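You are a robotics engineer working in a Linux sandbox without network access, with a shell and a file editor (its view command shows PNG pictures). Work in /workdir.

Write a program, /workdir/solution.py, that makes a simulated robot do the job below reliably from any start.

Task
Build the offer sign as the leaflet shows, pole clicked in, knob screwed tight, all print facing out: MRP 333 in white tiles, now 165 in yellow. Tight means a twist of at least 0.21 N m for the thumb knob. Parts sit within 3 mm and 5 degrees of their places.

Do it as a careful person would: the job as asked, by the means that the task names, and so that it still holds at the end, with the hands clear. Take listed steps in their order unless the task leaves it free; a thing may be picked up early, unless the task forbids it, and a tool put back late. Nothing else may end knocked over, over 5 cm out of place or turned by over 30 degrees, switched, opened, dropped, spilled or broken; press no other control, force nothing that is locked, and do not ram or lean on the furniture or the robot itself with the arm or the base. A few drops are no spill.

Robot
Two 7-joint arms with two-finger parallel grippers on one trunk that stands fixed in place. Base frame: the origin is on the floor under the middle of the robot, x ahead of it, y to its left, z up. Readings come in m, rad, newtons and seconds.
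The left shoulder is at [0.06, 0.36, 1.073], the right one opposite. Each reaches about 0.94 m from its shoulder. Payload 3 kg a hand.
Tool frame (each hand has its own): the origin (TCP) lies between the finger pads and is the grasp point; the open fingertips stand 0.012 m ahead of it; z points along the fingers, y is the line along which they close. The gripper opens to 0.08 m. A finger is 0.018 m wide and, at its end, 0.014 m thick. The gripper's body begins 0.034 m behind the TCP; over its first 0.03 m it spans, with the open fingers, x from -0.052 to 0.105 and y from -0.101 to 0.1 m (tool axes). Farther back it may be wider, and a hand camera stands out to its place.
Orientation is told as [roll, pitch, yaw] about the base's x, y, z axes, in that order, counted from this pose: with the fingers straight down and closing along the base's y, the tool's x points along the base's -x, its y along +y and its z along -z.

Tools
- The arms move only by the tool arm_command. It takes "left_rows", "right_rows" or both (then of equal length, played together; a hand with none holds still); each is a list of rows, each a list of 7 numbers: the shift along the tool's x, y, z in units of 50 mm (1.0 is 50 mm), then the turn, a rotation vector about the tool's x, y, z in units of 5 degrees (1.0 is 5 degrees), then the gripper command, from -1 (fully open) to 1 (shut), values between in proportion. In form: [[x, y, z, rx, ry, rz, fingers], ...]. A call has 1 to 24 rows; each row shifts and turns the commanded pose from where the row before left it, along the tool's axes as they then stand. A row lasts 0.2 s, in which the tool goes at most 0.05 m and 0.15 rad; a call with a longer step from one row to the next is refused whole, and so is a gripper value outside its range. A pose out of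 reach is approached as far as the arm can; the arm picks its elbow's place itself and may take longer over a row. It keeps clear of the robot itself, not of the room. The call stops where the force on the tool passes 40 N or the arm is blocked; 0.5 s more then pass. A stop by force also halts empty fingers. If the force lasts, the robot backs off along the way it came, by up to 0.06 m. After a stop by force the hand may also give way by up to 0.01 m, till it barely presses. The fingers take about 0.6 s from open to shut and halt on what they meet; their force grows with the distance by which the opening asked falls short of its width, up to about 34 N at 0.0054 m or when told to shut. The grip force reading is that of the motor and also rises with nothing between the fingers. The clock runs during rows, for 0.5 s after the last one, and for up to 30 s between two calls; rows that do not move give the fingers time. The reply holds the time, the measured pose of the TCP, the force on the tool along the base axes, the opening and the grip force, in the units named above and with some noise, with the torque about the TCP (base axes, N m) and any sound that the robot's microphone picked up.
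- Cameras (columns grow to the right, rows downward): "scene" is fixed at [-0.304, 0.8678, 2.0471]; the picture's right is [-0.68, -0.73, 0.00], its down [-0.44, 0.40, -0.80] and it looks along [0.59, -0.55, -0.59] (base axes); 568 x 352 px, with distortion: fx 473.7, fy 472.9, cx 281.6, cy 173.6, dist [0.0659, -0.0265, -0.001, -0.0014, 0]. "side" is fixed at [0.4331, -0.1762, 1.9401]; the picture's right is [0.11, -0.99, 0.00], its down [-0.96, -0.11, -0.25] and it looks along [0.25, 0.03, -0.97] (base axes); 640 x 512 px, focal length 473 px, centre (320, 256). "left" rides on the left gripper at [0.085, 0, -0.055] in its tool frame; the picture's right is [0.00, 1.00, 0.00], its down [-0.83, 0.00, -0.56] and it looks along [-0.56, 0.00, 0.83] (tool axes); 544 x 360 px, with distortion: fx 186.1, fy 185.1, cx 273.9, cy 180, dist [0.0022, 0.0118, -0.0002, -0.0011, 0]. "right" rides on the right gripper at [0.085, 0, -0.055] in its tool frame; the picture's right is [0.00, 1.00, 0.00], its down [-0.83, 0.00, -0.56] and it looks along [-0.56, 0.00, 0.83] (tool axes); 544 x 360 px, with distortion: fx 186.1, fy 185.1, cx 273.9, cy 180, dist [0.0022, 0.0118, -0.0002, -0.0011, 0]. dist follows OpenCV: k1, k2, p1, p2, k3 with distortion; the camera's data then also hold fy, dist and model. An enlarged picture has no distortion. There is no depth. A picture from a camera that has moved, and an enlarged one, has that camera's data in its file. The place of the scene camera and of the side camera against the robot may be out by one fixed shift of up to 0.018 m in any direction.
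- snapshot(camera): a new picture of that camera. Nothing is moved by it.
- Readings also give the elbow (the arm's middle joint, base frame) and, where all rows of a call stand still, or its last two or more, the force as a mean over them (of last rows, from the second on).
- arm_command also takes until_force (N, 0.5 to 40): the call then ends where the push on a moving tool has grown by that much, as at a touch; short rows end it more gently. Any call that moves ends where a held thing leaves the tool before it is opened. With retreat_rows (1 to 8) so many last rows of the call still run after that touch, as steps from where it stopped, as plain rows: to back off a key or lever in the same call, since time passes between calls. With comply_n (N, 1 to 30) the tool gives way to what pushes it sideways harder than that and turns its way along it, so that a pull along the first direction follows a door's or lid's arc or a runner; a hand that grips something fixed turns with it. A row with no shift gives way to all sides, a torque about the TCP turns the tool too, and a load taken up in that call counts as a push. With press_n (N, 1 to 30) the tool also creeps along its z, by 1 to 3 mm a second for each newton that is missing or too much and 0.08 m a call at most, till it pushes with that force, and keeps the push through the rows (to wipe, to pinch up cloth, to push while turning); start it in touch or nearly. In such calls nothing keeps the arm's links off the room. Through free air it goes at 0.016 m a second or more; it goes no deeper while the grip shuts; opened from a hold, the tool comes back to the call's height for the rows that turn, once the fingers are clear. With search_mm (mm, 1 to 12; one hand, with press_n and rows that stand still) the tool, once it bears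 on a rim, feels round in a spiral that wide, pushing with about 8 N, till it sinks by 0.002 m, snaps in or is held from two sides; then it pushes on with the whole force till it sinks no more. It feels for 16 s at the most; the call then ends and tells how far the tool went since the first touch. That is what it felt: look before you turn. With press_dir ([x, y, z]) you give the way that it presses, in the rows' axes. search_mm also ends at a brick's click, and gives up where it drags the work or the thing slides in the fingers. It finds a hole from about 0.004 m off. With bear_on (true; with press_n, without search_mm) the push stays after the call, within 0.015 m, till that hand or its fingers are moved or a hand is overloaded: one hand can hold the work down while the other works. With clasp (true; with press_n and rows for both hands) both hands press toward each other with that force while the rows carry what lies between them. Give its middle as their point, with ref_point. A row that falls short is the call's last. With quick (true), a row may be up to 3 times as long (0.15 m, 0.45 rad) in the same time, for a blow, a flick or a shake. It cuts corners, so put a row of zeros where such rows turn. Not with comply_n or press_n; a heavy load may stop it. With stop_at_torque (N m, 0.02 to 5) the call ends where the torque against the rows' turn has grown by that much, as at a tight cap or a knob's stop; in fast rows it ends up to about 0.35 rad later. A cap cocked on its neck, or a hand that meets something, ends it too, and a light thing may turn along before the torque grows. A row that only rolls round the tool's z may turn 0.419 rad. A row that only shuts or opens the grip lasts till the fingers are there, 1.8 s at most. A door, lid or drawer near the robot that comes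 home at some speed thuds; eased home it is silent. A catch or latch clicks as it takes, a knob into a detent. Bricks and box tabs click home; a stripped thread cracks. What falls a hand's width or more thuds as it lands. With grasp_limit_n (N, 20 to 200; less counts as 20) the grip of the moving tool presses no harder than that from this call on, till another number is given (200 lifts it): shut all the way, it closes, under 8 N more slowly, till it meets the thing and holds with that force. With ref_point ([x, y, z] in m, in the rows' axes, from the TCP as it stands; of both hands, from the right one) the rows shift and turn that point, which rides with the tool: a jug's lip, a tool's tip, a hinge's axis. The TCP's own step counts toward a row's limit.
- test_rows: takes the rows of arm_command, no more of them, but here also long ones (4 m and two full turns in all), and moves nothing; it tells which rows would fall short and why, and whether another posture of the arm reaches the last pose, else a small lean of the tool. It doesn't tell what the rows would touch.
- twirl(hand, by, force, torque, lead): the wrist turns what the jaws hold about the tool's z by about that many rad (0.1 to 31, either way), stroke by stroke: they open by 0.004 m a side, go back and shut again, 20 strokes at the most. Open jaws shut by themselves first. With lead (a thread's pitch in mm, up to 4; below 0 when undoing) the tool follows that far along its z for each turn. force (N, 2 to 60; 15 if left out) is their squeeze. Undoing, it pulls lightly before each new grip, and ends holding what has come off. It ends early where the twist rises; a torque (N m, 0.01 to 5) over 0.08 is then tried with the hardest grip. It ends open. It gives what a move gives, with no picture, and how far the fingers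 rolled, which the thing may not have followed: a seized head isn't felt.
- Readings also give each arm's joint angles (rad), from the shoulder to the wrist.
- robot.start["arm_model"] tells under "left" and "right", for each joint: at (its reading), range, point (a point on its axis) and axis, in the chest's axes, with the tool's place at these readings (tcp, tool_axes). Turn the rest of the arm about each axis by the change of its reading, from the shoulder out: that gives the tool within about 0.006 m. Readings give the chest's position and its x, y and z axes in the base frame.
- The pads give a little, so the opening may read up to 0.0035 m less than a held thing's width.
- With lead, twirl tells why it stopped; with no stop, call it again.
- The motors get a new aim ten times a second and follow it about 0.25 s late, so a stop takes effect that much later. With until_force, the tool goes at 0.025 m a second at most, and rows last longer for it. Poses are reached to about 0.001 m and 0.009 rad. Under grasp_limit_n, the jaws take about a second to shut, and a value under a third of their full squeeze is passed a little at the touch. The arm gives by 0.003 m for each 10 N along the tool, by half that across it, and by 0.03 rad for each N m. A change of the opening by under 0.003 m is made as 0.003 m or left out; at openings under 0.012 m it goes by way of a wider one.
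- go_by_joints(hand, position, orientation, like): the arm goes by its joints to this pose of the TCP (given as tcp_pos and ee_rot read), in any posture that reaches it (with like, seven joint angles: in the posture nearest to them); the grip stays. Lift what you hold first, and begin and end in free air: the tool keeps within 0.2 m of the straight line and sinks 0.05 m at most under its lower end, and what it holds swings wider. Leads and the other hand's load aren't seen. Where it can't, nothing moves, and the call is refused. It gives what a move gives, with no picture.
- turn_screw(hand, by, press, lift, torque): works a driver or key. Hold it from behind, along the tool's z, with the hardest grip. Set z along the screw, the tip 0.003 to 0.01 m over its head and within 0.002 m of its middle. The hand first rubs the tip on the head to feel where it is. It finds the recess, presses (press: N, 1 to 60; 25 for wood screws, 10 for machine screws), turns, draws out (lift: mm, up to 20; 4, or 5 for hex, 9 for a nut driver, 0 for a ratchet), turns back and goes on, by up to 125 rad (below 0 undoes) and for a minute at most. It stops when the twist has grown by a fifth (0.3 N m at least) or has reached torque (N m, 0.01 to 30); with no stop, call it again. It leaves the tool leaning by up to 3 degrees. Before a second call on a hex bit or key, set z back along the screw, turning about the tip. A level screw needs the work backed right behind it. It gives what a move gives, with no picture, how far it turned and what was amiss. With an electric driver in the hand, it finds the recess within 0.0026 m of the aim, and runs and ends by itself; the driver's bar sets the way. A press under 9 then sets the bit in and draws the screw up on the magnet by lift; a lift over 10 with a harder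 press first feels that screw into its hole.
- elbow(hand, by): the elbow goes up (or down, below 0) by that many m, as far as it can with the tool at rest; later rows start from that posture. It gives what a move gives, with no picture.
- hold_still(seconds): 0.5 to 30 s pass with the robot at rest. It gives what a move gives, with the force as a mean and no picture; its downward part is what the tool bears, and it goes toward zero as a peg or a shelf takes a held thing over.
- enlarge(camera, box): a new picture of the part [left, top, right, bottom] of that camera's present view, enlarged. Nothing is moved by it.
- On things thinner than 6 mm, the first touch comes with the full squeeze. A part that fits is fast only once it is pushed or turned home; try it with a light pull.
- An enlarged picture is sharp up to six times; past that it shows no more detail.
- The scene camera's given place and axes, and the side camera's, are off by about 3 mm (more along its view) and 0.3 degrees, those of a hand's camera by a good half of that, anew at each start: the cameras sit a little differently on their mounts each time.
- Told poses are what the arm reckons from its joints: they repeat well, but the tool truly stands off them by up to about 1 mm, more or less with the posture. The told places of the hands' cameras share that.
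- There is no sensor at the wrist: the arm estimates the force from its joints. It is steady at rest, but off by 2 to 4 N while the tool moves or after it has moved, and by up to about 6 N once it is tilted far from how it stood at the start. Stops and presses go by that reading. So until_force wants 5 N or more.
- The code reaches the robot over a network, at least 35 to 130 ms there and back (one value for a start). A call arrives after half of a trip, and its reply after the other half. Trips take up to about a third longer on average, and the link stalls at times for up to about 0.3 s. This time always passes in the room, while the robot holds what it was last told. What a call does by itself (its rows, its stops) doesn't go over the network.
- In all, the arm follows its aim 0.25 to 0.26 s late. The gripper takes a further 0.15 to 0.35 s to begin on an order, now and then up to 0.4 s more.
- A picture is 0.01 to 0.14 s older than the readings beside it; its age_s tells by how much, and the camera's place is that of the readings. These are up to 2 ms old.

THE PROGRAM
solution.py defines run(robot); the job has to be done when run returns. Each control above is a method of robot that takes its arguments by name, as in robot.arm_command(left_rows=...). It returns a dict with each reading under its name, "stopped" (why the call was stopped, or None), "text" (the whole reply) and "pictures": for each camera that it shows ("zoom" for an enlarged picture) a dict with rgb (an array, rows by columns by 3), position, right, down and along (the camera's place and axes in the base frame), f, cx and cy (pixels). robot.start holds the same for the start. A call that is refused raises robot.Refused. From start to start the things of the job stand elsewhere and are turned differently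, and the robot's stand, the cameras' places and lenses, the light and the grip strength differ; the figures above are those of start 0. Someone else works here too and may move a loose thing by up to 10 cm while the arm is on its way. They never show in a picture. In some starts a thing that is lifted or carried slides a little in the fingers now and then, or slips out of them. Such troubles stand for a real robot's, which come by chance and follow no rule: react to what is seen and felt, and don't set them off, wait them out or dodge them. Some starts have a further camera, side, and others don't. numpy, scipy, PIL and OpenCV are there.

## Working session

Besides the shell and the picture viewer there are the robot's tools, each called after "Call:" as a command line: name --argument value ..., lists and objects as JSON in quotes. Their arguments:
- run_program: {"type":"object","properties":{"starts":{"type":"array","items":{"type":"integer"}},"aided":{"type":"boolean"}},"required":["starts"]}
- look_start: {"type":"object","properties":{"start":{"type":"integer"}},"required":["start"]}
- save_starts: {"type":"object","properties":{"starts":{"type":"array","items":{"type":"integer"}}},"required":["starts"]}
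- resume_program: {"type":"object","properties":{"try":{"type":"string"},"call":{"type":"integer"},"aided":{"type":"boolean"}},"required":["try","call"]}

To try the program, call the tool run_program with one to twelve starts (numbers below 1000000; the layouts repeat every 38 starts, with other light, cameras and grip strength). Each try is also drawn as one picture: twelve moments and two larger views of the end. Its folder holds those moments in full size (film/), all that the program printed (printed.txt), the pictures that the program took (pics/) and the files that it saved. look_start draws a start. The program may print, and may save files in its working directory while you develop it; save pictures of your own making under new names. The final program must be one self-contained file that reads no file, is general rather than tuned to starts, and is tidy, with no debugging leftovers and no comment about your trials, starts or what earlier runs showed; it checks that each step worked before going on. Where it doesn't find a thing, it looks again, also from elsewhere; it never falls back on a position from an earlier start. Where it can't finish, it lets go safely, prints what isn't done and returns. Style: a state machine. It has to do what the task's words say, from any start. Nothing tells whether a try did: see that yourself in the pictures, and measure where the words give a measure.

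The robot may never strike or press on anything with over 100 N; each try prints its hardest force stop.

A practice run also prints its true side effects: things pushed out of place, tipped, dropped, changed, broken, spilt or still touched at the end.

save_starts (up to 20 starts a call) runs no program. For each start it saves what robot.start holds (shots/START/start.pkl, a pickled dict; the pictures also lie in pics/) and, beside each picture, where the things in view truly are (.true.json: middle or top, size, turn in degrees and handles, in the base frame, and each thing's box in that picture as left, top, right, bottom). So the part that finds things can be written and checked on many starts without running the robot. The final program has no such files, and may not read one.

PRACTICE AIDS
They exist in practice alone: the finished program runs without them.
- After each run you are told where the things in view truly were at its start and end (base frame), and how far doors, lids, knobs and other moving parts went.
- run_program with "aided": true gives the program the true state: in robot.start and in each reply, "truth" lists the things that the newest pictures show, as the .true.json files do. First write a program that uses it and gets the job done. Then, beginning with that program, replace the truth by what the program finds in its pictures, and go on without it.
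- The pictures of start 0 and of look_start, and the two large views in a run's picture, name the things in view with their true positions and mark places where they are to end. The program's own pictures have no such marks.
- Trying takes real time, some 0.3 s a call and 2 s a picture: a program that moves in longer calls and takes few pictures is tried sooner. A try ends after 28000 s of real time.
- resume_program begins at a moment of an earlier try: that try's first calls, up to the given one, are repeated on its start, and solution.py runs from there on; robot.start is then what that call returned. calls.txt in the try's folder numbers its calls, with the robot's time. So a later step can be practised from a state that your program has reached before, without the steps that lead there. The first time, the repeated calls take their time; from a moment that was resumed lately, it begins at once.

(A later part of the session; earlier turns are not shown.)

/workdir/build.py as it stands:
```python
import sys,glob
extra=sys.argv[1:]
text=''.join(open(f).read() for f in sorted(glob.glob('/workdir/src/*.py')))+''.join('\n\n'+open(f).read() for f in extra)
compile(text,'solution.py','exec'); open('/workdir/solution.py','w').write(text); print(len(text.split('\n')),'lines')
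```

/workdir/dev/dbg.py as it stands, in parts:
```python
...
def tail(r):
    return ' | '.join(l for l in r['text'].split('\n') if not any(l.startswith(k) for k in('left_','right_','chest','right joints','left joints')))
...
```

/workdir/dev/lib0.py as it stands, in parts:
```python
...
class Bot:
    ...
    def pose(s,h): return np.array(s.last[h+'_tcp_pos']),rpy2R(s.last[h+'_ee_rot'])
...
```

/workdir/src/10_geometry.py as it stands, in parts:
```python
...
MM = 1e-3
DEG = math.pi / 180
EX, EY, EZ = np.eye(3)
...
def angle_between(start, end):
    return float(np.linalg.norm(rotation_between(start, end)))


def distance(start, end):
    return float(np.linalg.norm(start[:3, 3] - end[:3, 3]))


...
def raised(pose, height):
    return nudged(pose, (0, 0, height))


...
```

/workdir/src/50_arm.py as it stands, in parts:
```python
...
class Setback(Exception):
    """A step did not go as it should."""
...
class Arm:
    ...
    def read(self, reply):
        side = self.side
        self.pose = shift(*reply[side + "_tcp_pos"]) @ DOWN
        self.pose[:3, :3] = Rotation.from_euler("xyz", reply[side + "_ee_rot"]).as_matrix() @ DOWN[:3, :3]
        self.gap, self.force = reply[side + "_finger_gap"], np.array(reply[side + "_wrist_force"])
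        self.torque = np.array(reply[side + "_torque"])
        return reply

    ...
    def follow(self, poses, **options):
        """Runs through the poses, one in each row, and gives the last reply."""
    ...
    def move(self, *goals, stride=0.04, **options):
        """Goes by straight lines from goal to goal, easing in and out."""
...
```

```bash
cd /workdir && cat src/50_arm.py dev/dbg.py dev/e9.py
```

```text
# ---------------------------------------------------------------------------
# The arms: reach, motion, grip and the hands' cameras.
# ---------------------------------------------------------------------------

class Setback(Exception):
    """A step did not go as it should."""


DOWN = np.diag([-1.0, 1.0, -1.0, 1.0])
FULL_OPENING = 0.08
WRIST_LENGTH, WRIST_OFFSET, UPPER_ARM, FOREARM = 0.207, 0.088, 0.3266, 0.3928
TWIST_MIDDLE, TWIST_RANGE = 45 * DEG, 155 * DEG


def camera_pose(picture):
    pose = shift(*picture["position"])
    pose[:3, :3] = Rotation.from_matrix(np.c_[picture["right"], picture["down"], picture["along"]]).as_matrix()
    return pose


def swing_of(pose):
    """Rotation vector that swings the fingers from straight down to where they point."""
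    return unit(np.cross(-EZ, pose[:3, 2])) * math.acos(min(1.0, max(-1.0, -pose[2, 2])))


class Arm:
    def __init__(self, robot, side):
        start = robot.start
        self.robot, self.side = robot, side
        self.handedness = 1 if side == "left" else -1
        self.shoulder = np.array(start["chest position"]) + np.array(start["arm_model"][side]["point"][0])
        self.read(start)
        self.aim, self.opening = self.pose, FULL_OPENING
        picture = start["pictures"][side]
        self.told_mount = self.mount = invert(self.pose) @ camera_pose(picture)
        self.focal, self.centre = picture["f"], np.array([picture["cx"], picture["cy"]])
        self.picture_size = np.array(picture["rgb"].shape[1::-1])
        self.white, self.load = (1.0, 1.0, 1.0), None

    def read(self, reply):
        side = self.side
        self.pose = shift(*reply[side + "_tcp_pos"]) @ DOWN
        self.pose[:3, :3] = Rotation.from_euler("xyz", reply[side + "_ee_rot"]).as_matrix() @ DOWN[:3, :3]
        self.gap, self.force = reply[side + "_finger_gap"], np.array(reply[side + "_wrist_force"])
        self.torque = np.array(reply[side + "_torque"])
        return reply

    # Reach

    def wrist(self, pose):
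        """The wrist's two joints: the one on the tool's axis, and the one that the forearm holds."""
        roll = carry(pose, (0, 0, -WRIST_LENGTH))
        out = roll - self.shoulder
        return roll, roll - WRIST_OFFSET * unit(out - pose[:3, 2] * (out @ pose[:3, 2]))

    def spare_reach(self, pose):
        return UPPER_ARM + FOREARM - float(np.linalg.norm(self.wrist(pose)[1] - self.shoulder))

    def bearing(self, pose):
        out = carry(pose, (0, 0, -WRIST_LENGTH)) - self.shoulder
        return math.atan2(out[1], out[0])

    def twist(self, pose):
        """How far the last joint stands from the middle of its range."""
        upright = turn(-swing_of(pose)) @ pose @ DOWN
        yaw = math.atan2(upright[1, 0], upright[0, 0])
        return wrapped(yaw - self.bearing(pose) + self.handedness * TWIST_MIDDLE)

    def reaches(self, pose, spare=0.012):
        return self.spare_reach(pose) > spare and abs(self.twist(pose)) < TWIST_RANGE

    def limbs(self, pose):
        """Centres and radii of balls that stand for the wrist and the forearm."""
        roll, bend = self.wrist(pose)
        span = min(float(np.linalg.norm(bend - self.shoulder)), UPPER_ARM + FOREARM - 1e-4)
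        out = unit(bend - self.shoulder)
        along = (UPPER_ARM ** 2 - FOREARM ** 2 + span ** 2) / (2 * span)
        elbow = self.shoulder + out * along + unit(EZ - out * out[2]) * math.sqrt(max(UPPER_ARM ** 2 - along ** 2, 0))
        centres = [roll, roll - 0.02 * pose[:3, 2], *(bend + (elbow - bend) * share for share in (0, 0.2, 0.4, 0.6))]
        return np.array(centres), np.array([0.052, 0.052, 0.07, 0.065, 0.06, 0.06])

    # Motion

    def path(self, start, end, shares):
        """Poses on the straight way; the tool turns the way round that its last joint allows."""
        swings, twists = (swing_of(start), swing_of(end)), (self.twist(start), self.twist(end))
        poses = []
        for share in shares:
            pose = shift(*start[:3, 3] + (end[:3, 3] - start[:3, 3]) * share)
            pose = pose @ turn(swings[0] + (swings[1] - swings[0]) * share)
            twist = twists[0] + (twists[1] - twists[0]) * share
            poses.append(pose @ turn(EZ, twist - self.twist(pose @ DOWN)) @ DOWN)
        return poses

    def follow(self, poses, **options):
        """Runs through the poses, one in each row, and gives the last reply."""
        grip = 1 - 2 * self.opening / FULL_OPENING
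        for first in range(0, len(poses), 24):
            rows = []
            for pose in poses[first:first + 24]:
                step = invert(self.aim) @ pose
                rows.append([*step[:3, 3] / 0.05, *rotation_between(np.eye(4), step) / (5 * DEG), grip])
                self.aim = pose
            reply = self.read(self.robot.arm_command(**{self.side + "_rows": np.array(rows).tolist()}, **options))
            if reply["stopped"] or distance(self.aim, self.pose) > 2 * MM or angle_between(self.aim, self.pose) > DEG:
                self.aim = self.pose
            if reply["stopped"]:
                break
        return reply

    def move(self, *goals, stride=0.04, **options):
        """Goes by straight lines from goal to goal, easing in and out."""
        poses = []
        for start, end in zip((self.aim, *goals), goals):
            turning = np.linalg.norm(swing_of(end) - swing_of(start)) + abs(self.twist(end) - self.twist(start))
            turning += abs(self.bearing(end) - self.bearing(start))
            rows = max(distance(start, end) / stride, turning / 0.125)
            speeds = np.ones(math.ceil(rows + 1e-9))
            if rows > 1.5 and stride > 0.01:
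                speeds = np.r_[0.5, np.ones(math.ceil(rows - 1)), 0.5]
            poses += self.path(start, end, np.cumsum(speeds) / speeds.sum())
        return self.follow(poses, **options)

    def go(self, *goals, **options):
        """A move through free air; it has to arrive."""
        reply = self.move(*goals, **options)
        if reply["stopped"]:
            raise Setback(f"the {self.side} arm was stopped: {reply['stopped']}")
        if distance(self.pose, goals[-1]) > 12 * MM or angle_between(self.pose, goals[-1]) > 4 * DEG:
            raise Setback(f"the {self.side} arm fell short")

    def creep(self, move, force=None, stride=0.004, **options):
        """Shifts the tool slowly.  With a force it stops at a touch; gives whether it did."""
        rows = math.ceil(np.linalg.norm(move) / stride + 1e-9)
        poses = [nudged(self.aim, np.array(move) * (row + 1) / rows) for row in range(rows)]
        return bool(self.follow(poses, **({"until_force": force} if force else {}), **options)["stopped"])

    def settle(self, goal, point=(0, 0, 0), within=0.35 * MM):
        """Trims the pose until the point, given in tool axes, is where the goal puts it."""
        for _ in range(5):
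            rotation = rotation_between(self.pose, goal)
            askew = np.linalg.norm(rotation) > 0.6 * DEG
            if not askew and np.linalg.norm(carry(goal, point) - carry(self.pose, point)) < within:
                break
            rotation = rotation * askew
            miss = carry(goal, point) - carry(nudged(self.pose, rotation=rotation), point)
            self.go(nudged(self.aim, miss, rotation), stride=0.008)

    def press(self, force, rows=4, **options):
        """Presses straight down with so many newtons."""
        direction = (self.pose[:3, :3].T @ -EZ).tolist()
        reply = self.follow([self.aim] * rows, press_n=force, press_dir=direction, **options)
        self.aim = self.pose
        return reply

    def set_opening(self, opening, **options):
        self.opening = min(max(opening, 0.0), FULL_OPENING)
        return self.follow([self.aim], **options)

    # Camera

    def camera(self, pose=None):
        return (self.pose if pose is None else pose) @ self.mount

    def picture(self, left, top, right, bottom):
        """A View of a part of the camera's picture, with the hand and its load as blockers."""
        box = [int(round(value)) for value in (left, top, right, bottom)]
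        picture = self.robot.enlarge(camera=self.side, box=box)["pictures"]["zoom"]
        self.pose = camera_pose(picture) @ invert(self.told_mount)
        blockers = [(hand_shape(round(self.gap / MM), False), self.pose)]
        return View(picture["rgb"], self.camera(), picture["f"], (picture["cx"], picture["cy"]), blockers, self.white)

    def look_at(self, points, margin=6 * MM, most=6.0):
        """The closest View that shows the points."""
        local = carry(invert(self.camera()), points)
        depth = np.maximum(local[:, 2:], 0.02)
        pixels, margin = self.centre + self.focal * local[:, :2] / depth, self.focal * margin / depth
        low = np.clip((pixels - margin).min(axis=0), 0, self.picture_size)
        high = np.clip((pixels + margin).max(axis=0), 0, self.picture_size)
        half = self.picture_size / 2 * max(((high - low) / self.picture_size).max(), 1 / most)
        middle = np.clip((low + high) / 2, half, self.picture_size - half)
        return self.picture(*(middle - half), *(middle + half))

    def calibrate(self):
        """Finds how the camera truly sits on the hand, and its white, from the look of the fingers."""
        marks = finger_marks(self.gap)
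        views = [self.look_at(carry(self.pose, half), 9 * MM) for half in np.split(marks.points, 2)]
        for view in views:
            view.blockers = []
        camera = views[0].camera
        match = fit(marks, self.pose, views, freedoms(camera, (3, 3, 5), (0.3, 0.3, 0.3)), pivot=camera[:3, 3], tries=20)
        if match.score < 0.6:
            raise Setback(f"the {self.side} camera does not show its fingers well")
        self.mount = invert(match.pose) @ camera
        backs = [[(8.8 * MM, side * (self.gap / 2 + 12 * MM), z * MM) for z in range(-3, 7)] for side in (-1, 1)]
        white = np.median([view.sample(view.rgb, view.project(carry(match.pose, back))[0])
                           for view, back in zip(views, backs)], axis=(0, 1))
        self.white = np.maximum(white, 40) / 190
from PIL import Image
np.set_printoptions(precision=2,suppress=True,linewidth=200)
_n=[0]
def snap(name,views,items,gain=1.5):
    ims=[]
    for view in views:
        im=np.clip(view.rgb*float(gain),0,255).astype(np.uint8).copy()
        for shape,pose in items:
            p,t=shape.outline(pose,view.eye); s=view.sees(p,items)
            for u in view.project(p[s])[0]: cv2.circle(im,(int(round(u[0]*16)),int(round(u[1]*16))),10,(255,60,255),-1,cv2.LINE_AA,4)
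        ims.append(cv2.resize(im,(544,358)) if im.shape[:2]!=(358,544) else im)
    _n[0]+=1; Image.fromarray(np.hstack(ims)).save(f'o{_n[0]:03d}_{name}.jpg',quality=90)
def ps(T): return '[%.1f %.1f %.1f] h%.1f t%.1f'%(*T[:3,3]/MM,heading_of(T)/DEG,tilt_of(T)/DEG)
def tail(r):
    return ' | '.join(l for l in r['text'].split('\n') if not any(l.startswith(k) for k in('left_','right_','chest','right joints','left joints')))
SHAPES={'sign foot':FOOT,'sign frame':FRAME,'sign pole':POLE,'thumb knob':KNOB,'name plate':PLATE,'offer disc':DISC}
def tpose(t):
    S=SHAPES.get(t['name']) or (WHITE_TILE if 'white' in t['name'] else YELLOW_TILE)
    return standing(t['centre'],(t['yaw']+90)*DEG)@shift(*-S.middle)
def truths(robot,*names):
    T=robot.snapshot(camera='side')['truth']+robot.snapshot(camera='scene')['truth']
    for n in names:
        print('   true',n,[(ps(tpose(x)),x['tilt']) for x in {str(t['centre']):t for t in T if t['name']==n}.values()])
    return T
def G(point,spin=0,lean=0): return at(point)@turn(EZ,spin*DEG)@turn(EX,lean*DEG)@turn(EZ,math.pi/2)@DOWN
def seen(arm,name,shape,pose,F,others=(),zs=None):
    pts=shape.corners if zs is None else shape.points[(shape.points[:,2]>zs[0]*MM)&(shape.points[:,2]<zs[1]*MM)]
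    v=arm.look_at(carry(pose,pts)); m=fit(shape,pose,[v],F,others); print(name,ps(pose),'->',ps(m.pose),round(m.score,2)); snap(name,[v],[(shape,m.pose),*others]); return m.pose
def run(robot):
    T={t['name']:tpose(t) for t in robot.start['truth'] if t['name'] in SHAPES}
    L,R=Arm(robot,'left'),Arm(robot,'right')
    for a in (L,R): a.calibrate(); print(a.side,(invert(a.told_mount)@a.mount)[:3,3]/MM,a.white)
    L.go(shift(0.45,0.42,1.15)@DOWN)
    LV=freedoms(move=(4,4,0.7),rotation=(0,0,2))
    foot,pole,frame,knob=[T[k] for k in('sign foot','sign pole','sign frame','thumb knob')]
    g=G((0,0,158)); R.go(raised(pole@g,0.09)); R.set_opening(0.04); R.go(raised(pole@g,0.05))
    pole=seen(R,'pole',POLE,pole,LV,zs=(100,190))
    R.go(raised(pole@g,0.028)); R.settle(raised(pole@g,0.028)); R.creep((0,0,-0.028),10); R.set_opening(0); print('gap',R.gap)
    held=invert(R.pose)@pole
    R.creep((0,0,0.035),stride=0.01); R.go(raised(R.aim,0.11))
    goal=foot@at(POLE_IN_FOOT)
    R.go(raised(goal@invert(held),0.14),raised(goal@invert(held),0.06))
    foot=seen(R,'foot',FOOT,foot,LV,[(POLE,R.pose@held)]); goal=foot@at(POLE_IN_FOOT)
    R.go(raised(goal@invert(held),0.042))
    v=R.look_at(carry(foot,[(-.02,0,.02),(.02,0,.075)])); m=fit(FOOT,foot,[v],freedoms(move=(2,2,0)),[(POLE,R.pose@held)]); foot=m.pose; print(ps(foot),m.score)
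    m=fit(POLE,R.pose@held,[v],freedoms(R.pose,(2,1,0),(0,0,0))); print('in hand',(invert(R.pose@held)@m.pose)[:3,3]/MM,m.score); held=invert(R.pose)@m.pose; snap('mouth',[v],[(FOOT,foot),(POLE,m.pose)])
    goal=foot@at(POLE_IN_FOOT)
    R.settle(raised(goal@invert(held),0.04),held[:3,3])
    print('touch',R.creep((0,0,-0.045),12),ps(R.pose@held),R.force)
    r=R.press(38,12); print(tail(r),ps(R.pose@held),R.force)
    r=R.read(robot.hold_still(seconds=0.5)); print(ps(R.pose@held),R.force)
    R.set_opening(0.05); R.go(raised(R.aim,0.05)); pole=goal
    pole=seen(R,'pole',POLE,pole,LV,zs=(100,190)); R.go(raised(R.aim,0.06))
    g=G((0,0,110),180); R.go(raised(frame@g,0.16),raised(frame@g,0.05))
    frame=seen(R,'frame',FRAME,frame,LV)
    R.go(raised(frame@g,0.025)); R.settle(raised(frame@g,0.025)); R.creep((0,0,-0.025),10); R.set_opening(0); print('gap',R.gap)
    held=invert(R.pose)@frame
    R.creep((0,0,0.02),stride=0.01); R.go(raised(R.aim,0.18))
    goal=pole@at(FRAME_ON_POLE)
    R.go(raised(goal@invert(held),0.142),raised(goal@invert(held),0.066))
    v=R.look_at(carry(R.pose@held,FRAME.corners)); m=fit(FRAME,R.pose@held,[v],freedoms(R.pose,(2,1,2),(.5,3,.5)),pivot=R.pose[:3,3]); print('in hand',ps(R.pose@held),ps(m.pose),m.score); held=invert(R.pose)@m.pose; snap('held',[v],[(FRAME,m.pose),(POLE,pole)])
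    pole=seen(R,'pole',POLE,pole,freedoms(move=(2,2,0)),[(FRAME,R.pose@held)],zs=(150,190)); goal=pole@at(FRAME_ON_POLE)
    R.settle(raised(goal@invert(held),0.06),carry(held,(0,0,0.069)))
    print('touch',R.creep((0,0,-0.068),12),ps(R.pose@held),R.force,ps(goal))
    R.set_opening(0.05); R.go(raised(R.aim,0.05))
    frame=seen(R,'frame',FRAME,goal,freedoms(move=(2,2,2),rotation=(1,1,2)))
    truths(robot,'sign foot','sign pole','sign frame')
    R.go(raised(R.aim,0.05))
    knob=standing(knob[:3,3],0); g=G((0,0,18),0,0)
    R.go(raised(knob@g,0.26),raised(knob@g,0.04)); knob=seen(R,'knob',KNOB,knob,freedoms(move=(4,4,0.5)))
    R.settle(raised(knob@g,0.025)); R.creep((0,0,-0.025),10); R.set_opening(0); print('gap',R.gap)
    held=invert(R.pose)@knob
    R.go(raised(R.aim,0.26)); goal=pole@at(KNOB_ON_POLE)
    R.go(raised(goal@invert(held),0.075),raised(goal@invert(held),0.02))
    pole=seen(R,'stud',POLE,pole,freedoms(move=(2,2,0)),[(FRAME,frame),(KNOB,R.pose@held)],zs=(165,190)); goal=pole@at(KNOB_ON_POLE)
    R.settle(raised(goal@invert(held),0.011),held[:3,3])
    print('touch',R.creep((0,0,-0.011),6,stride=0.002),ps(R.pose@held),R.force,ps(goal))
    R.look_at(carry(goal,KNOB.corners))
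    for k in range(4):
        r=R.read(robot.twirl(hand='right',by=20,force=15,torque=0.3,lead=1)); print(tail(r),ps(R.pose@held),R.force,R.torque)
        R.look_at(carry(goal,KNOB.corners))
        truths(robot,'thumb knob','sign foot')
        if r['stopped']: break
```

```bash
cd /workdir && sed -i 's/r=R.press(38,12); print(tail(r),ps(R.pose@held),R.force)/r=R.press(30,12); print(tail(r),ps(R.pose@held),R.force)\n    if "snap" not in r["text"]:\n        r=R.follow([nudged(R.aim,(0,0,-0.001*k)) for k in range(1,9)],until_force=9); print(tail(r),ps(R.pose@held),R.force)/' dev/e9.py && python3 build.py dev/dbg.py dev/e9.py
```

```text
963 lines
```

Call:
run_program --starts '[37]' --aided true

```text
start 37: the program crashed; ended at 36 s after 32 calls; force stops 0; side effects: none; picture: runs/015_start37/film.png
truly, at the start (base frame, m): sign foot middle [0.606, -0.075, 0.9], turned -87.0 degrees; sign frame middle [0.664, -0.303, 0.944], turned -90.0 degrees; name plate middle [0.545, -0.255, 0.906], turned -90.0 degrees; offer disc middle [0.565, -0.365, 0.929], turned -90.0 degrees; white number three tile middle [0.552, 0.349, 0.905], turned -90.0 degrees; white number three tile middle [0.552, 0.235, 0.905], turned -90.0 degrees; white number three tile middle [0.552, 0.121, 0.905], turned -90.0 degrees; yellow number one tile middle [0.608, 0.235, 0.914], turned -90.0 degrees; yellow number six tile middle [0.608, 0.121, 0.914], turned -90.0 degrees; yellow number five tile middle [0.608, 0.349, 0.914], turned -90.0 degrees; sign pole middle [0.7, -0.443, 0.974], turned -90.0 degrees; thumb knob middle [0.522, -0.523, 0.888], turned -163.0 degrees; price card middle [0.866, 0.339, 1.214], turned -90.0 degrees; sign parts holder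 middle [0.62, -0.325, 0.895], turned -90.0 degrees; offer sign leaflet middle [0.78, 0.292, 1.009], turned -78.0 degrees; yellow number seven tile middle [0.608, 0.292, 0.914], turned -90.0 degrees
truly, at the end (base frame, m): sign foot middle [0.606, -0.075, 0.9], turned -87.0 degrees; sign frame middle [0.664, -0.303, 0.944], turned -90.0 degrees; name plate middle [0.545, -0.255, 0.906], turned -90.0 degrees; offer disc middle [0.565, -0.365, 0.929], turned -90.0 degrees; white number three tile middle [0.552, 0.349, 0.905], turned -90.0 degrees; white number three tile middle [0.552, 0.235, 0.905], turned -90.0 degrees; white number three tile middle [0.552, 0.121, 0.905], turned -90.0 degrees; yellow number one tile middle [0.608, 0.235, 0.914], turned -90.0 degrees; yellow number six tile middle [0.608, 0.121, 0.914], turned -90.0 degrees; yellow number five tile middle [0.608, 0.349, 0.914], turned -90.0 degrees; sign pole middle [0.648, -0.073, 0.979], turned -87.0 degrees; thumb knob middle [0.522, -0.523, 0.888], turned -163.0 degrees; white number eight tile middle [0.552, 0.292, 0.905], turned -90.0 degrees; sponge middle [0.785, -0.26, 0.892]; yellow number eight tile middle [0.608, 0.178, 0.914], turned -90.0 degrees; yellow number seven tile middle [0.608, 0.292, 0.914], turned -90.0 degrees
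truly, parts that move: spray bottle trigger turns from 0 (shut) to 20 (open) degrees: -0 at the start, -0 to -0 on the way, -0 at the end
left [0.98 2.66 0.88] [0.73 0.78 0.78]
right [ 0.28  1.62 -0.2 ] [0.84 0.89 0.88]
pole [700.0 -443.0 883.5] h0.0 t0.0 -> [700.7 -443.3 883.9] h0.3 t0.0 0.74
gap 0.016
foot [647.9 -72.8 875.9] h3.0 t0.0 -> [648.4 -73.4 876.2] h2.7 t0.0 0.69
[648.9 -72.6 876.2] h2.7 t0.0 0.5858366514726522
in hand [-0.06  0.8  -0.  ] 0.9271465041394072
touch False [649.3 -73.1 888.9] h2.7 t0.0 [-0.8 -1.2  8.8]
time: 31.9 | heard: snap [651.8 -72.7 887.7] h2.7 t0.8 [-4.7 -5.1 29. ]
[651.8 -72.7 887.7] h2.7 t0.8 [-4.6 -5.2 29.2]
Traceback (most recent call last):
  File "solution.py", line 931, in run
    R.set_opening(0.05); R.go(raised(R.aim,0.05)); pole=goal
                         ~~~~^^^^^^^^^^^^^^^^^^^^
  File "solution.py", line 805, in go
    raise Setback(f"the {self.side} arm fell short")
<run_path>.Setback: the right arm fell short
```

```bash
cd /workdir && ls runs/015_start37 && tail -8 runs/015_start37/calls.txt | cut -c1-900
```

```text
calls.txt
film
film.png
o001_pole.jpg
o002_foot.jpg
o003_mouth.jpg
pics
printed.txt
solution.py
25 24.3 s arm_command
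26 25.1 s arm_command
27 25.9 s arm_command
28 28.9 s arm_command
29 31.9 s arm_command
30 33.0 s hold_still
31 35.3 s arm_command
32 36.3 s arm_command
```

```bash
cd /workdir && cat > dev/e10.py <<'EOF'
def run(robot):
    def rows(r,n=1,**k):
        rep=robot.arm_command(right_rows=[r]*n,**k); print(r,n,np.array(rep['right_tcp_pos'])*1000,rep['right_ee_rot'],rep['right_wrist_force'],rep['right_finger_gap'],tail(rep))
    print(robot.start['right_tcp_pos'],robot.start['right_wrist_force'])
    rows([0,0,0,0,0,0,1],2)
    rows([0,0,-0.04,0,0,0,1],1)
    rows([0,0,-0.04,0,0,0,1],1)
    rows([0,0,-0.04,0,0,0,1],1)
    rows([0,0,-0.04,0,0,0,1],1)
    rows([0,0,0,0,0,0,-0.25],1)
    rows([0,0,-0.5,0,0,0,-0.25],2)
EOF
python3 build.py dev/dbg.py dev/e10.py
```

```text
913 lines
```

Call:
resume_program --try "015_start37" --call 30

```text
start 37: the program ran to its end; ended at 41 s after 7 calls; force stops 0; side effects: none; picture: runs/016_start37/film.png
truly, at the start (base frame, m): sign foot middle [0.606, -0.075, 0.9], turned -87.0 degrees; sign frame middle [0.664, -0.303, 0.944], turned -90.0 degrees; name plate middle [0.545, -0.255, 0.906], turned -90.0 degrees; offer disc middle [0.565, -0.365, 0.929], turned -90.0 degrees; white number three tile middle [0.552, 0.349, 0.905], turned -90.0 degrees; white number three tile middle [0.552, 0.235, 0.905], turned -90.0 degrees; white number three tile middle [0.552, 0.121, 0.905], turned -90.0 degrees; yellow number one tile middle [0.608, 0.235, 0.914], turned -90.0 degrees; yellow number six tile middle [0.608, 0.121, 0.914], turned -90.0 degrees; yellow number five tile middle [0.608, 0.349, 0.914], turned -90.0 degrees; sign pole middle [0.7, -0.443, 0.974], turned -90.0 degrees; thumb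 knob middle [0.522, -0.523, 0.888], turned -163.0 degrees; price card middle [0.866, 0.339, 1.214], turned -90.0 degrees; sign parts holder middle [0.62, -0.325, 0.895], turned -90.0 degrees; offer sign leaflet middle [0.78, 0.292, 1.009], turned -78.0 degrees; yellow number seven tile middle [0.608, 0.292, 0.914], turned -90.0 degrees
truly, at the end (base frame, m): sign foot middle [0.606, -0.075, 0.9], turned -87.0 degrees; sign frame middle [0.664, -0.303, 0.944], turned -90.0 degrees; name plate middle [0.545, -0.255, 0.906], turned -90.0 degrees; offer disc middle [0.565, -0.365, 0.929], turned -90.0 degrees; white number three tile middle [0.552, 0.349, 0.905], turned -90.0 degrees; white number three tile middle [0.552, 0.235, 0.905], turned -90.0 degrees; white number three tile middle [0.552, 0.121, 0.905], turned -90.0 degrees; yellow number one tile middle [0.608, 0.235, 0.914], turned -90.0 degrees; yellow number six tile middle [0.608, 0.121, 0.914], turned -90.0 degrees; yellow number five tile middle [0.608, 0.349, 0.914], turned -90.0 degrees; sign pole middle [0.648, -0.073, 0.979], turned -87.0 degrees; thumb knob middle [0.522, -0.523, 0.888], turned -163.0 degrees; white number eight tile middle [0.552, 0.292, 0.905], turned -90.0 degrees; sponge middle [0.785, -0.26, 0.892]; yellow number eight tile middle [0.608, 0.178, 0.914], turned -90.0 degrees; yellow number seven tile middle [0.608, 0.292, 0.914], turned -90.0 degrees
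truly, parts that move: spray bottle trigger turns from 0 (shut) to 20 (open) degrees: -0 at the start, -0 to -0 on the way, -0 at the end
[0.6488, -0.0733, 1.0453] [-4.6, -5.2, 29.2]
[0, 0, 0, 0, 0, 0, 1] 2 [ 648.8  -73.3 1045.3] [0.003, -0.013, 0.049] [-4.7, -5.1, 29.2] 0.016 time: 34.0
[0, 0, -0.04, 0, 0, 0, 1] 1 [ 648.8  -73.3 1045.3] [0.003, -0.013, 0.049] [-4.3, -4.5, 26.9] 0.016 time: 34.8
[0, 0, -0.04, 0, 0, 0, 1] 1 [ 648.8  -73.3 1045.3] [0.003, -0.014, 0.049] [-3.4, -3.9, 22.9] 0.016 time: 35.6
[0, 0, -0.04, 0, 0, 0, 1] 1 [ 648.8  -73.3 1045.3] [0.003, -0.014, 0.049] [-2.7, -3.6, 19.6] 0.016 time: 36.4
[0, 0, -0.04, 0, 0, 0, 1] 1 [ 648.8  -73.3 1045.3] [0.004, -0.012, 0.049] [-1.9, -3.0, 16.0] 0.016 time: 37.2
[0, 0, 0, 0, 0, 0, -0.25] 1 [ 648.7  -73.4 1045.2] [0.003, -0.014, 0.049] [-0.4, -0.2, 0.0] 0.05 time: 39.5
[0, 0, -0.5, 0, 0, 0, -0.25] 2 [ 647.8  -73.  1085.6] [0.0, -0.002, 0.049] [-0.1, -0.9, -0.8] 0.05 time: 40.5
```

```bash
cd /workdir && python3 - <<'EOF'
import re
s=open('src/50_arm.py').read()
s=s.replace('''        """Presses straight down with so many newtons."""
        direction = (self.pose[:3, :3].T @ -EZ).tolist()
        reply = self.follow([self.aim] * rows, press_n=force, press_dir=direction, **options)
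        self.aim = self.pose
        return reply
''','''        """Presses straight down with so many newtons, then eases off.  Gives the press's reply."""
        direction = (self.pose[:3, :3].T @ -EZ).tolist()
        reply = self.follow([self.aim] * rows, press_n=force, press_dir=direction, **options)
        self.ease()
        return reply

    def ease(self):
        """Takes back the push that the tool bears down with."""
        for _ in range(3):
            if self.force[2] < 5:
                break
            self.follow([raised(self.aim, self.force[2] / STIFFNESS)])
        self.aim = self.pose
''')
s=s.replace('''        reply = self.move(*goals, **options)
        if reply["stopped"]:
            raise Setback(f"the {self.side} arm was stopped: {reply['stopped']}")
        if distance(self.pose, goals[-1]) > 12 * MM or angle_between(self.pose, goals[-1]) > 4 * DEG:
            raise Setback(f"the {self.side} arm fell short")
''','''        for way in (goals, goals[-1:]):
            reply = self.move(*way, **options)
            if reply["stopped"]:
                raise Setback(f"the {self.side} arm was stopped: {reply['stopped']}")
            if distance(self.pose, goals[-1]) < 4 * MM and angle_between(self.pose, goals[-1]) < 2.5 * DEG:
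                return
        raise Setback(f"the {self.side} arm fell short")
''')
s=s.replace('FULL_OPENING = 0.08\n','FULL_OPENING = 0.08\nSTIFFNESS = 2000.0\n')
open('src/50_arm.py','w').write(s)
EOF
python3 build.py dev/dbg.py dev/e9.py
```

```text
974 lines
```

Call:
run_program --starts '[37]' --aided true

```text
start 37: the program ran to its end; ended at 258 s after 91 calls; force stops 0; side effects: none; picture: runs/017_start37/film.png
truly, at the start (base frame, m): sign foot middle [0.606, -0.075, 0.9], turned -87.0 degrees; sign frame middle [0.664, -0.303, 0.944], turned -90.0 degrees; name plate middle [0.545, -0.255, 0.906], turned -90.0 degrees; offer disc middle [0.565, -0.365, 0.929], turned -90.0 degrees; white number three tile middle [0.552, 0.349, 0.905], turned -90.0 degrees; white number three tile middle [0.552, 0.235, 0.905], turned -90.0 degrees; white number three tile middle [0.552, 0.121, 0.905], turned -90.0 degrees; yellow number one tile middle [0.608, 0.235, 0.914], turned -90.0 degrees; yellow number six tile middle [0.608, 0.121, 0.914], turned -90.0 degrees; yellow number five tile middle [0.608, 0.349, 0.914], turned -90.0 degrees; sign pole middle [0.7, -0.443, 0.974], turned -90.0 degrees; thumb knob middle [0.522, -0.523, 0.888], turned -163.0 degrees; price card middle [0.866, 0.339, 1.214], turned -90.0 degrees; sign parts holder middle [0.62, -0.325, 0.895], turned -90.0 degrees; offer sign leaflet middle [0.78, 0.292, 1.009], turned -78.0 degrees; yellow number seven tile middle [0.608, 0.292, 0.914], turned -90.0 degrees
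truly, at the end (base frame, m): sign foot middle [0.606, -0.075, 0.9], turned -87.0 degrees; sign frame middle [0.616, -0.075, 1.003], turned -88.0 degrees; name plate middle [0.545, -0.255, 0.906], turned -90.0 degrees; offer disc middle [0.565, -0.365, 0.929], turned -90.0 degrees; white number three tile middle [0.552, 0.349, 0.905], turned -90.0 degrees; white number three tile middle [0.552, 0.235, 0.905], turned -90.0 degrees; white number three tile middle [0.552, 0.121, 0.905], turned -90.0 degrees; yellow number one tile middle [0.608, 0.235, 0.914], turned -90.0 degrees; yellow number six tile middle [0.608, 0.121, 0.914], turned -90.0 degrees; yellow number five tile middle [0.608, 0.349, 0.914], turned -90.0 degrees; thumb knob middle [0.648, -0.074, 1.073], turned -165.0 degrees; white number eight tile middle [0.552, 0.292, 0.905], turned -90.0 degrees; sponge middle [0.785, -0.26, 0.892]; yellow number eight tile middle [0.608, 0.178, 0.914], turned -90.0 degrees; yellow number seven tile middle [0.608, 0.292, 0.914], turned -90.0 degrees; white number two tile middle [0.552, 0.178, 0.905], turned -90.0 degrees
truly, parts that move: spray bottle trigger turns from 0 (shut) to 20 (open) degrees: -0 at the start, -0 to -0 on the way, -0 at the end
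left [0.98 2.66 0.88] [0.73 0.78 0.78]
right [ 0.28  1.62 -0.2 ] [0.84 0.89 0.89]
pole [700.0 -443.0 883.5] h0.0 t0.0 -> [700.8 -443.2 883.9] h0.3 t0.0 0.73
gap 0.016
foot [647.9 -72.8 875.9] h3.0 t0.0 -> [648.2 -73.2 876.4] h2.7 t0.0 0.69
[648.8 -74.4 876.4] h2.7 t0.0 0.5652930751584785
in hand [ 0.08  0.53 -0.  ] 0.9337539558133284
touch False [649.0 -74.1 889.2] h2.5 t0.0 [-1.2  1.1  8.5]
time: 31.2 | heard: snap [651.0 -73.4 887.8] h2.5 t0.6 [0.6 2.3 0.4]
[650.7 -73.4 887.8] h2.5 t0.5 [0.5 2.2 0.3]
pole [648.8 -74.4 888.4] h2.7 t0.0 -> [648.9 -73.4 888.2] h3.1 t0.0 0.75
frame [694.8 -303.0 883.5] h0.0 t0.0 -> [693.0 -303.4 884.4] h-0.0 t0.0 0.64
gap 0.0238
in hand [647.1 -73.5 1008.4] h3.1 t0.1 [648.1 -73.8 1008.7] h3.1 t0.3 0.6877588083124772
pole [648.9 -73.4 888.2] h3.1 t0.0 -> [647.8 -73.7 888.2] h3.1 t0.0 0.57
touch True [647.5 -73.8 942.8] h3.1 t0.2 [ 0.8 -0.1  0.4] [647.8 -73.7 942.7] h3.1 t0.0
frame [647.8 -73.7 942.7] h3.1 t0.0 -> [647.0 -73.8 943.2] h2.6 t0.7 0.69
   true sign foot [('[647.9 -72.8 875.9] h3.0 t0.0', 0)]
   true sign pole [('[648.0 -74.0 888.5] h3.0 t0.0', 0)]
   true sign frame [('[647.7 -73.4 941.5] h3.0 t0.0', 1)]
knob [522.0 -523.0 876.0] h0.0 t0.0 -> [523.3 -523.5 875.5] h0.0 t0.0 0.67
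gap 0.0272
stud [647.8 -73.7 888.2] h3.1 t0.0 -> [647.4 -74.0 888.2] h3.1 t0.0 0.87
touch True [647.2 -73.9 1068.6] h3.0 t0.1 [-0.4 -0.6 -0.4] [647.4 -74.0 1061.6] h3.1 t0.0
time: 160.3 | fingers rolled: 16.93 | strokes: 6 [647.6 -74.2 1065.7] h-67.0 t0.6 [0.1 0.2 0.5] [-0.17  0.05  0.03]
   true thumb knob [('[648.0 -74.0 1064.0] h38.0 t0.0', 0)]
   true sign foot [('[647.9 -72.8 875.9] h3.0 t0.0', 0)]
time: 221.8 | fingers rolled: 15.708 | strokes: 6 [646.8 -73.7 1062.4] h-67.6 t0.5 [-0.2  0.8  0.8] [-0.1  -0.08  0.13]
   true thumb knob [('[648.0 -74.0 1062.0] h-143.0 t0.0', 0)]
   true sign foot [('[647.9 -72.8 875.9] h3.0 t0.0', 0)]
time: 257.4 | fingers rolled: 4.73 | strokes: 4 | stopped: the twist at the wrist rose to the torque asked for [647.6 -74.2 1062.7] h56.9 t0.9 [0.  0.4 0.5] [-0.15 -0.1  -0.08]
   true thumb knob [('[648.0 -74.0 1061.0] h-75.0 t0.0', 0)]
   true sign foot [('[647.9 -72.8 875.9] h3.0 t0.0', 0)]
```

View /workdir/runs/017_start37/film.png

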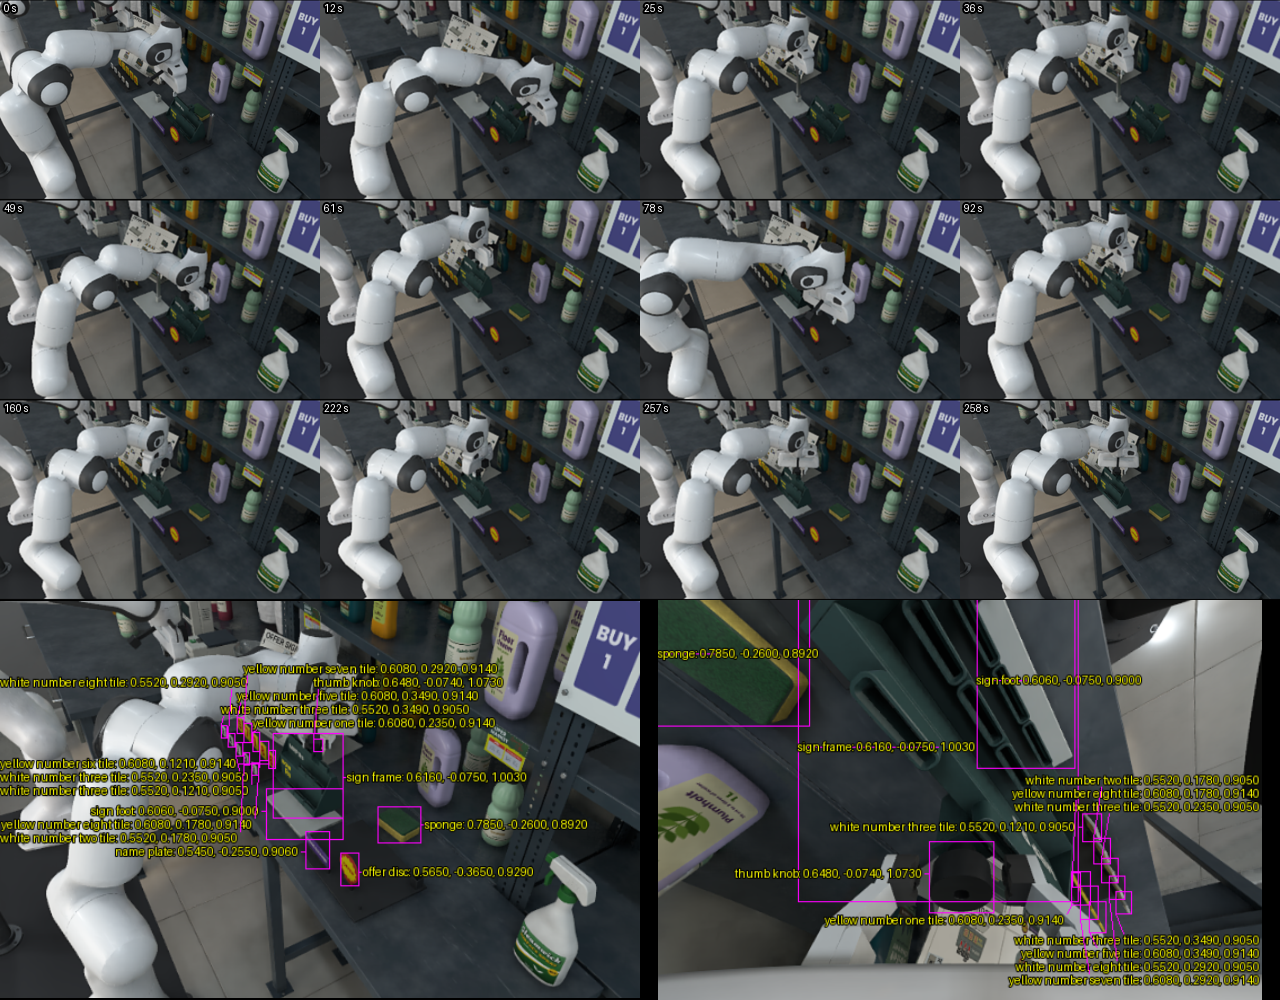

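```bash
cd /workdir && ls runs/017_start37 runs/017_start37/pics | head -60 && tail -22 runs/017_start37/calls.txt
```

```text
runs/017_start37:
calls.txt
film
film.png
o001_pole.jpg
o002_foot.jpg
o003_mouth.jpg
o004_pole.jpg
o005_frame.jpg
o006_held.jpg
o007_pole.jpg
o008_frame.jpg
o009_knob.jpg
o010_stud.jpg
pics
printed.txt
solution.py

runs/017_start37/pics:
000_left.json
000_left.png
000_right.json
000_right.png
000_scene.json
000_scene.png
000_side.json
000_side.png
001_zoom.json
001_zoom.png
002_zoom.json
002_zoom.png
003_zoom.json
003_zoom.png
004_zoom.json
004_zoom.png
010_zoom.json
010_zoom.png
022_zoom.json
022_zoom.png
024_zoom.json
024_zoom.png
040_zoom.json
040_zoom.png
045_zoom.json
045_zoom.png
060_zoom.json
060_zoom.png
061_zoom.json
061_zoom.png
071_zoom.json
071_zoom.png
072_side.json
072_side.png
073_scene.json
073_scene.png
078_zoom.json
078_zoom.png
086_zoom.json
086_zoom.png
094_zoom.json
70 88.4 s arm_command
71 92.2 s arm_command
72 92.3 s enlarge
73 93.3 s arm_command
74 94.1 s arm_command
75 94.9 s arm_command
76 95.7 s arm_command
77 96.5 s arm_command
78 98.4 s arm_command
79 98.5 s enlarge
80 160.3 s twirl
81 160.4 s enlarge
82 160.5 s snapshot
83 160.6 s snapshot
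84 221.8 s twirl
85 221.9 s enlarge
86 222.0 s snapshot
87 222.1 s snapshot
88 257.4 s twirl
89 257.5 s enlarge
90 257.6 s snapshot
91 257.7 s snapshot
```

```bash
cd /workdir
cat > dev/e10.py <<'EOF'
def run(robot):
    def tr():
        T={t['name']:t for t in robot.snapshot(camera='right')['truth']+robot.snapshot(camera='scene')['truth']}
        print('   ',[(n[-5:],T[n]['centre'],T[n]['yaw'],T[n]['tilt']) for n in ('thumb knob','sign foot','sign frame') if n in T])
    tr()
    for t in (0.2,0.25,0.3,0.35,0.4,0.45,0.5,0.6,0.8):
        r=robot.twirl(hand='right',by=1.5,force=15,torque=t,lead=1); print(t,tail(r),r['right_ee_rot'],r['right_torque'],r['right_finger_gap']); tr()
EOF
python3 build.py dev/dbg.py dev/e10.py
```

```text
920 lines
```

Call:
resume_program --try "017_start37" --call 91 --aided true

```text
start 37: the program ran to its end; ended at 397 s after 29 calls; force stops 0; side effects: none; picture: runs/018_start37/film.png
truly, at the start (base frame, m): sign foot middle [0.606, -0.075, 0.9], turned -87.0 degrees; sign frame middle [0.664, -0.303, 0.944], turned -90.0 degrees; name plate middle [0.545, -0.255, 0.906], turned -90.0 degrees; offer disc middle [0.565, -0.365, 0.929], turned -90.0 degrees; white number three tile middle [0.552, 0.349, 0.905], turned -90.0 degrees; white number three tile middle [0.552, 0.235, 0.905], turned -90.0 degrees; white number three tile middle [0.552, 0.121, 0.905], turned -90.0 degrees; yellow number one tile middle [0.608, 0.235, 0.914], turned -90.0 degrees; yellow number six tile middle [0.608, 0.121, 0.914], turned -90.0 degrees; yellow number five tile middle [0.608, 0.349, 0.914], turned -90.0 degrees; sign pole middle [0.7, -0.443, 0.974], turned -90.0 degrees; thumb knob middle [0.522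, -0.523, 0.888], turned -163.0 degrees; price card middle [0.866, 0.339, 1.214], turned -90.0 degrees; sign parts holder middle [0.62, -0.325, 0.895], turned -90.0 degrees; offer sign leaflet middle [0.78, 0.292, 1.009], turned -78.0 degrees; yellow number seven tile middle [0.608, 0.292, 0.914], turned -90.0 degrees
truly, at the end (base frame, m): sign foot middle [0.607, -0.076, 0.9], turned -88.0 degrees; sign frame middle [0.617, -0.075, 1.003], turned -88.0 degrees; name plate middle [0.545, -0.255, 0.906], turned -90.0 degrees; offer disc middle [0.565, -0.365, 0.929], turned -90.0 degrees; white number three tile middle [0.552, 0.349, 0.905], turned -90.0 degrees; white number three tile middle [0.552, 0.235, 0.905], turned -90.0 degrees; white number three tile middle [0.552, 0.121, 0.905], turned -90.0 degrees; yellow number one tile middle [0.608, 0.235, 0.914], turned -90.0 degrees; yellow number six tile middle [0.608, 0.121, 0.914], turned -90.0 degrees; yellow number five tile middle [0.608, 0.349, 0.914], turned -90.0 degrees; sign pole middle [0.648, -0.074, 0.979], turned -88.0 degrees; thumb knob middle [0.648, -0.074, 1.073], turned -169.0 degrees; white number eight tile middle [0.552, 0.292, 0.905], turned -90.0 degrees; sponge middle [0.785, -0.26, 0.892]; yellow number eight tile middle [0.608, 0.178, 0.914], turned -90.0 degrees; yellow number seven tile middle [0.608, 0.292, 0.914], turned -90.0 degrees
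truly, parts that move: spray bottle trigger turns from 0 (shut) to 20 (open) degrees: -0 at the start, -0 to -0 on the way, -0 at the end
    [(' knob', [0.648, -0.074, 1.073], -165.0, 0), (' foot', [0.606, -0.075, 0.9], -87.0, 0), ('frame', [0.616, -0.075, 1.003], -88.0, 0)]
0.2 time: 269.6 | fingers rolled: 0.017 | strokes: 2 | stopped: the twist at the wrist rose to the torque asked for [0.0, 0.009, 0.992] [-0.09, -0.06, 0.04] 0.042
    [(' knob', [0.648, -0.074, 1.073], -166.0, 0), (' foot', [0.606, -0.075, 0.9], -87.0, 0), ('frame', [0.616, -0.075, 1.003], -88.0, 0)]
0.25 time: 281.6 | fingers rolled: 0.035 | strokes: 2 | stopped: the twist at the wrist rose to the torque asked for [0.0, 0.009, 0.969] [-0.04, -0.22, -0.06] 0.042
    [(' knob', [0.648, -0.074, 1.073], -166.0, 0), (' foot', [0.606, -0.075, 0.9], -87.0, 0), ('frame', [0.616, -0.075, 1.003], -88.0, 0)]
0.3 time: 291.2 | fingers rolled: 1.501 | strokes: 2 [-0.007, 0.003, -0.529] [-0.09, -0.25, 0.05] 0.0418
    [(' knob', [0.648, -0.074, 1.073], -166.0, 0), (' foot', [0.606, -0.075, 0.9], -87.0, 0), ('frame', [0.616, -0.075, 1.003], -88.0, 0)]
0.35 time: 306.5 | fingers rolled: 1.501 | strokes: 2 [-0.004, 0.0, -0.981] [-0.23, -0.23, -0.13] 0.0423
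    [(' knob', [0.648, -0.074, 1.073], -167.0, 0), (' foot', [0.606, -0.075, 0.9], -87.0, 0), ('frame', [0.616, -0.075, 1.003], -88.0, 0)]
0.4 time: 329.3 | fingers rolled: 1.501 | strokes: 2 [0.0, 0.004, -0.382] [-0.01, -0.18, 0.03] 0.0425
    [(' knob', [0.648, -0.074, 1.073], -167.0, 0), (' foot', [0.606, -0.075, 0.9], -87.0, 0), ('frame', [0.616, -0.075, 1.003], -88.0, 0)]
0.45 time: 345.1 | fingers rolled: 1.501 | strokes: 2 [0.0, 0.003, -0.827] [-0.42, -0.12, -0.08] 0.0425
    [(' knob', [0.648, -0.074, 1.073], -167.0, 0), (' foot', [0.606, -0.076, 0.9], -87.0, 0), ('frame', [0.617, -0.075, 1.003], -88.0, 0)]
0.5 time: 360.3 | fingers rolled: 1.501 | strokes: 2 [0.0, -0.002, -1.279] [-0.03, -0.08, -0.09] 0.0425
    [(' knob', [0.648, -0.074, 1.073], -168.0, 0), (' foot', [0.606, -0.076, 0.9], -87.0, 0), ('frame', [0.617, -0.075, 1.003], -88.0, 0)]
0.6 time: 381.9 | fingers rolled: 1.501 | strokes: 2 [0.002, -0.003, -0.684] [-0.18, -0.11, -0.03] 0.0432
    [(' knob', [0.648, -0.074, 1.073], -169.0, 0), (' foot', [0.606, -0.076, 0.9], -88.0, 0), ('frame', [0.617, -0.075, 1.003], -88.0, 0)]
0.8 time: 396.9 | fingers rolled: 1.501 | strokes: 2 [0.0, -0.003, -1.124] [-0.05, 0.02, -0.11] 0.0428
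    [(' knob', [0.648, -0.074, 1.073], -169.0, 0), (' foot', [0.607, -0.076, 0.9], -88.0, 0), ('frame', [0.617, -0.075, 1.003], -88.0, 0)]
```

```bash
cd /workdir && cat > dev/e10.py <<'EOF'
def run(robot):
    def tr():
        T={t['name']:t for t in robot.snapshot(camera='right')['truth']+robot.snapshot(camera='scene')['truth']}
        print('   ',[(n[-5:],T[n]['yaw']) for n in ('thumb knob','sign foot','sign frame') if n in T])
    tr()
    for t,by,f in ((0.06,10,15),(0.1,3,15),(0.15,1,15),(0.2,1,15),(0.25,1,15),(0.3,1,15),(0.3,.5,60),(0.4,.5,60),(0.4,.5,60)):
        r=robot.twirl(hand='right',by=by,force=f,torque=t,lead=1); print(t,f,tail(r),r['right_tcp_pos'][2]); tr()
    R=Arm(robot,'right') if False else None
    r=robot.arm_command(right_rows=[[0,0,0,0,0,0,1]]); print(r['right_grip_force'],r['right_finger_gap'],r['right_torque'])
    for k in range(10):
        r=robot.arm_command(right_rows=[[0,0,0,0,0,.1 if k<6 else .6,1]]+[[0,0,0,0,0,0,1]]*3); print(r['right_torque'],r['right_ee_rot'][2])
    tr()
EOF
python3 build.py dev/dbg.py dev/e10.py
```

```text
925 lines
```

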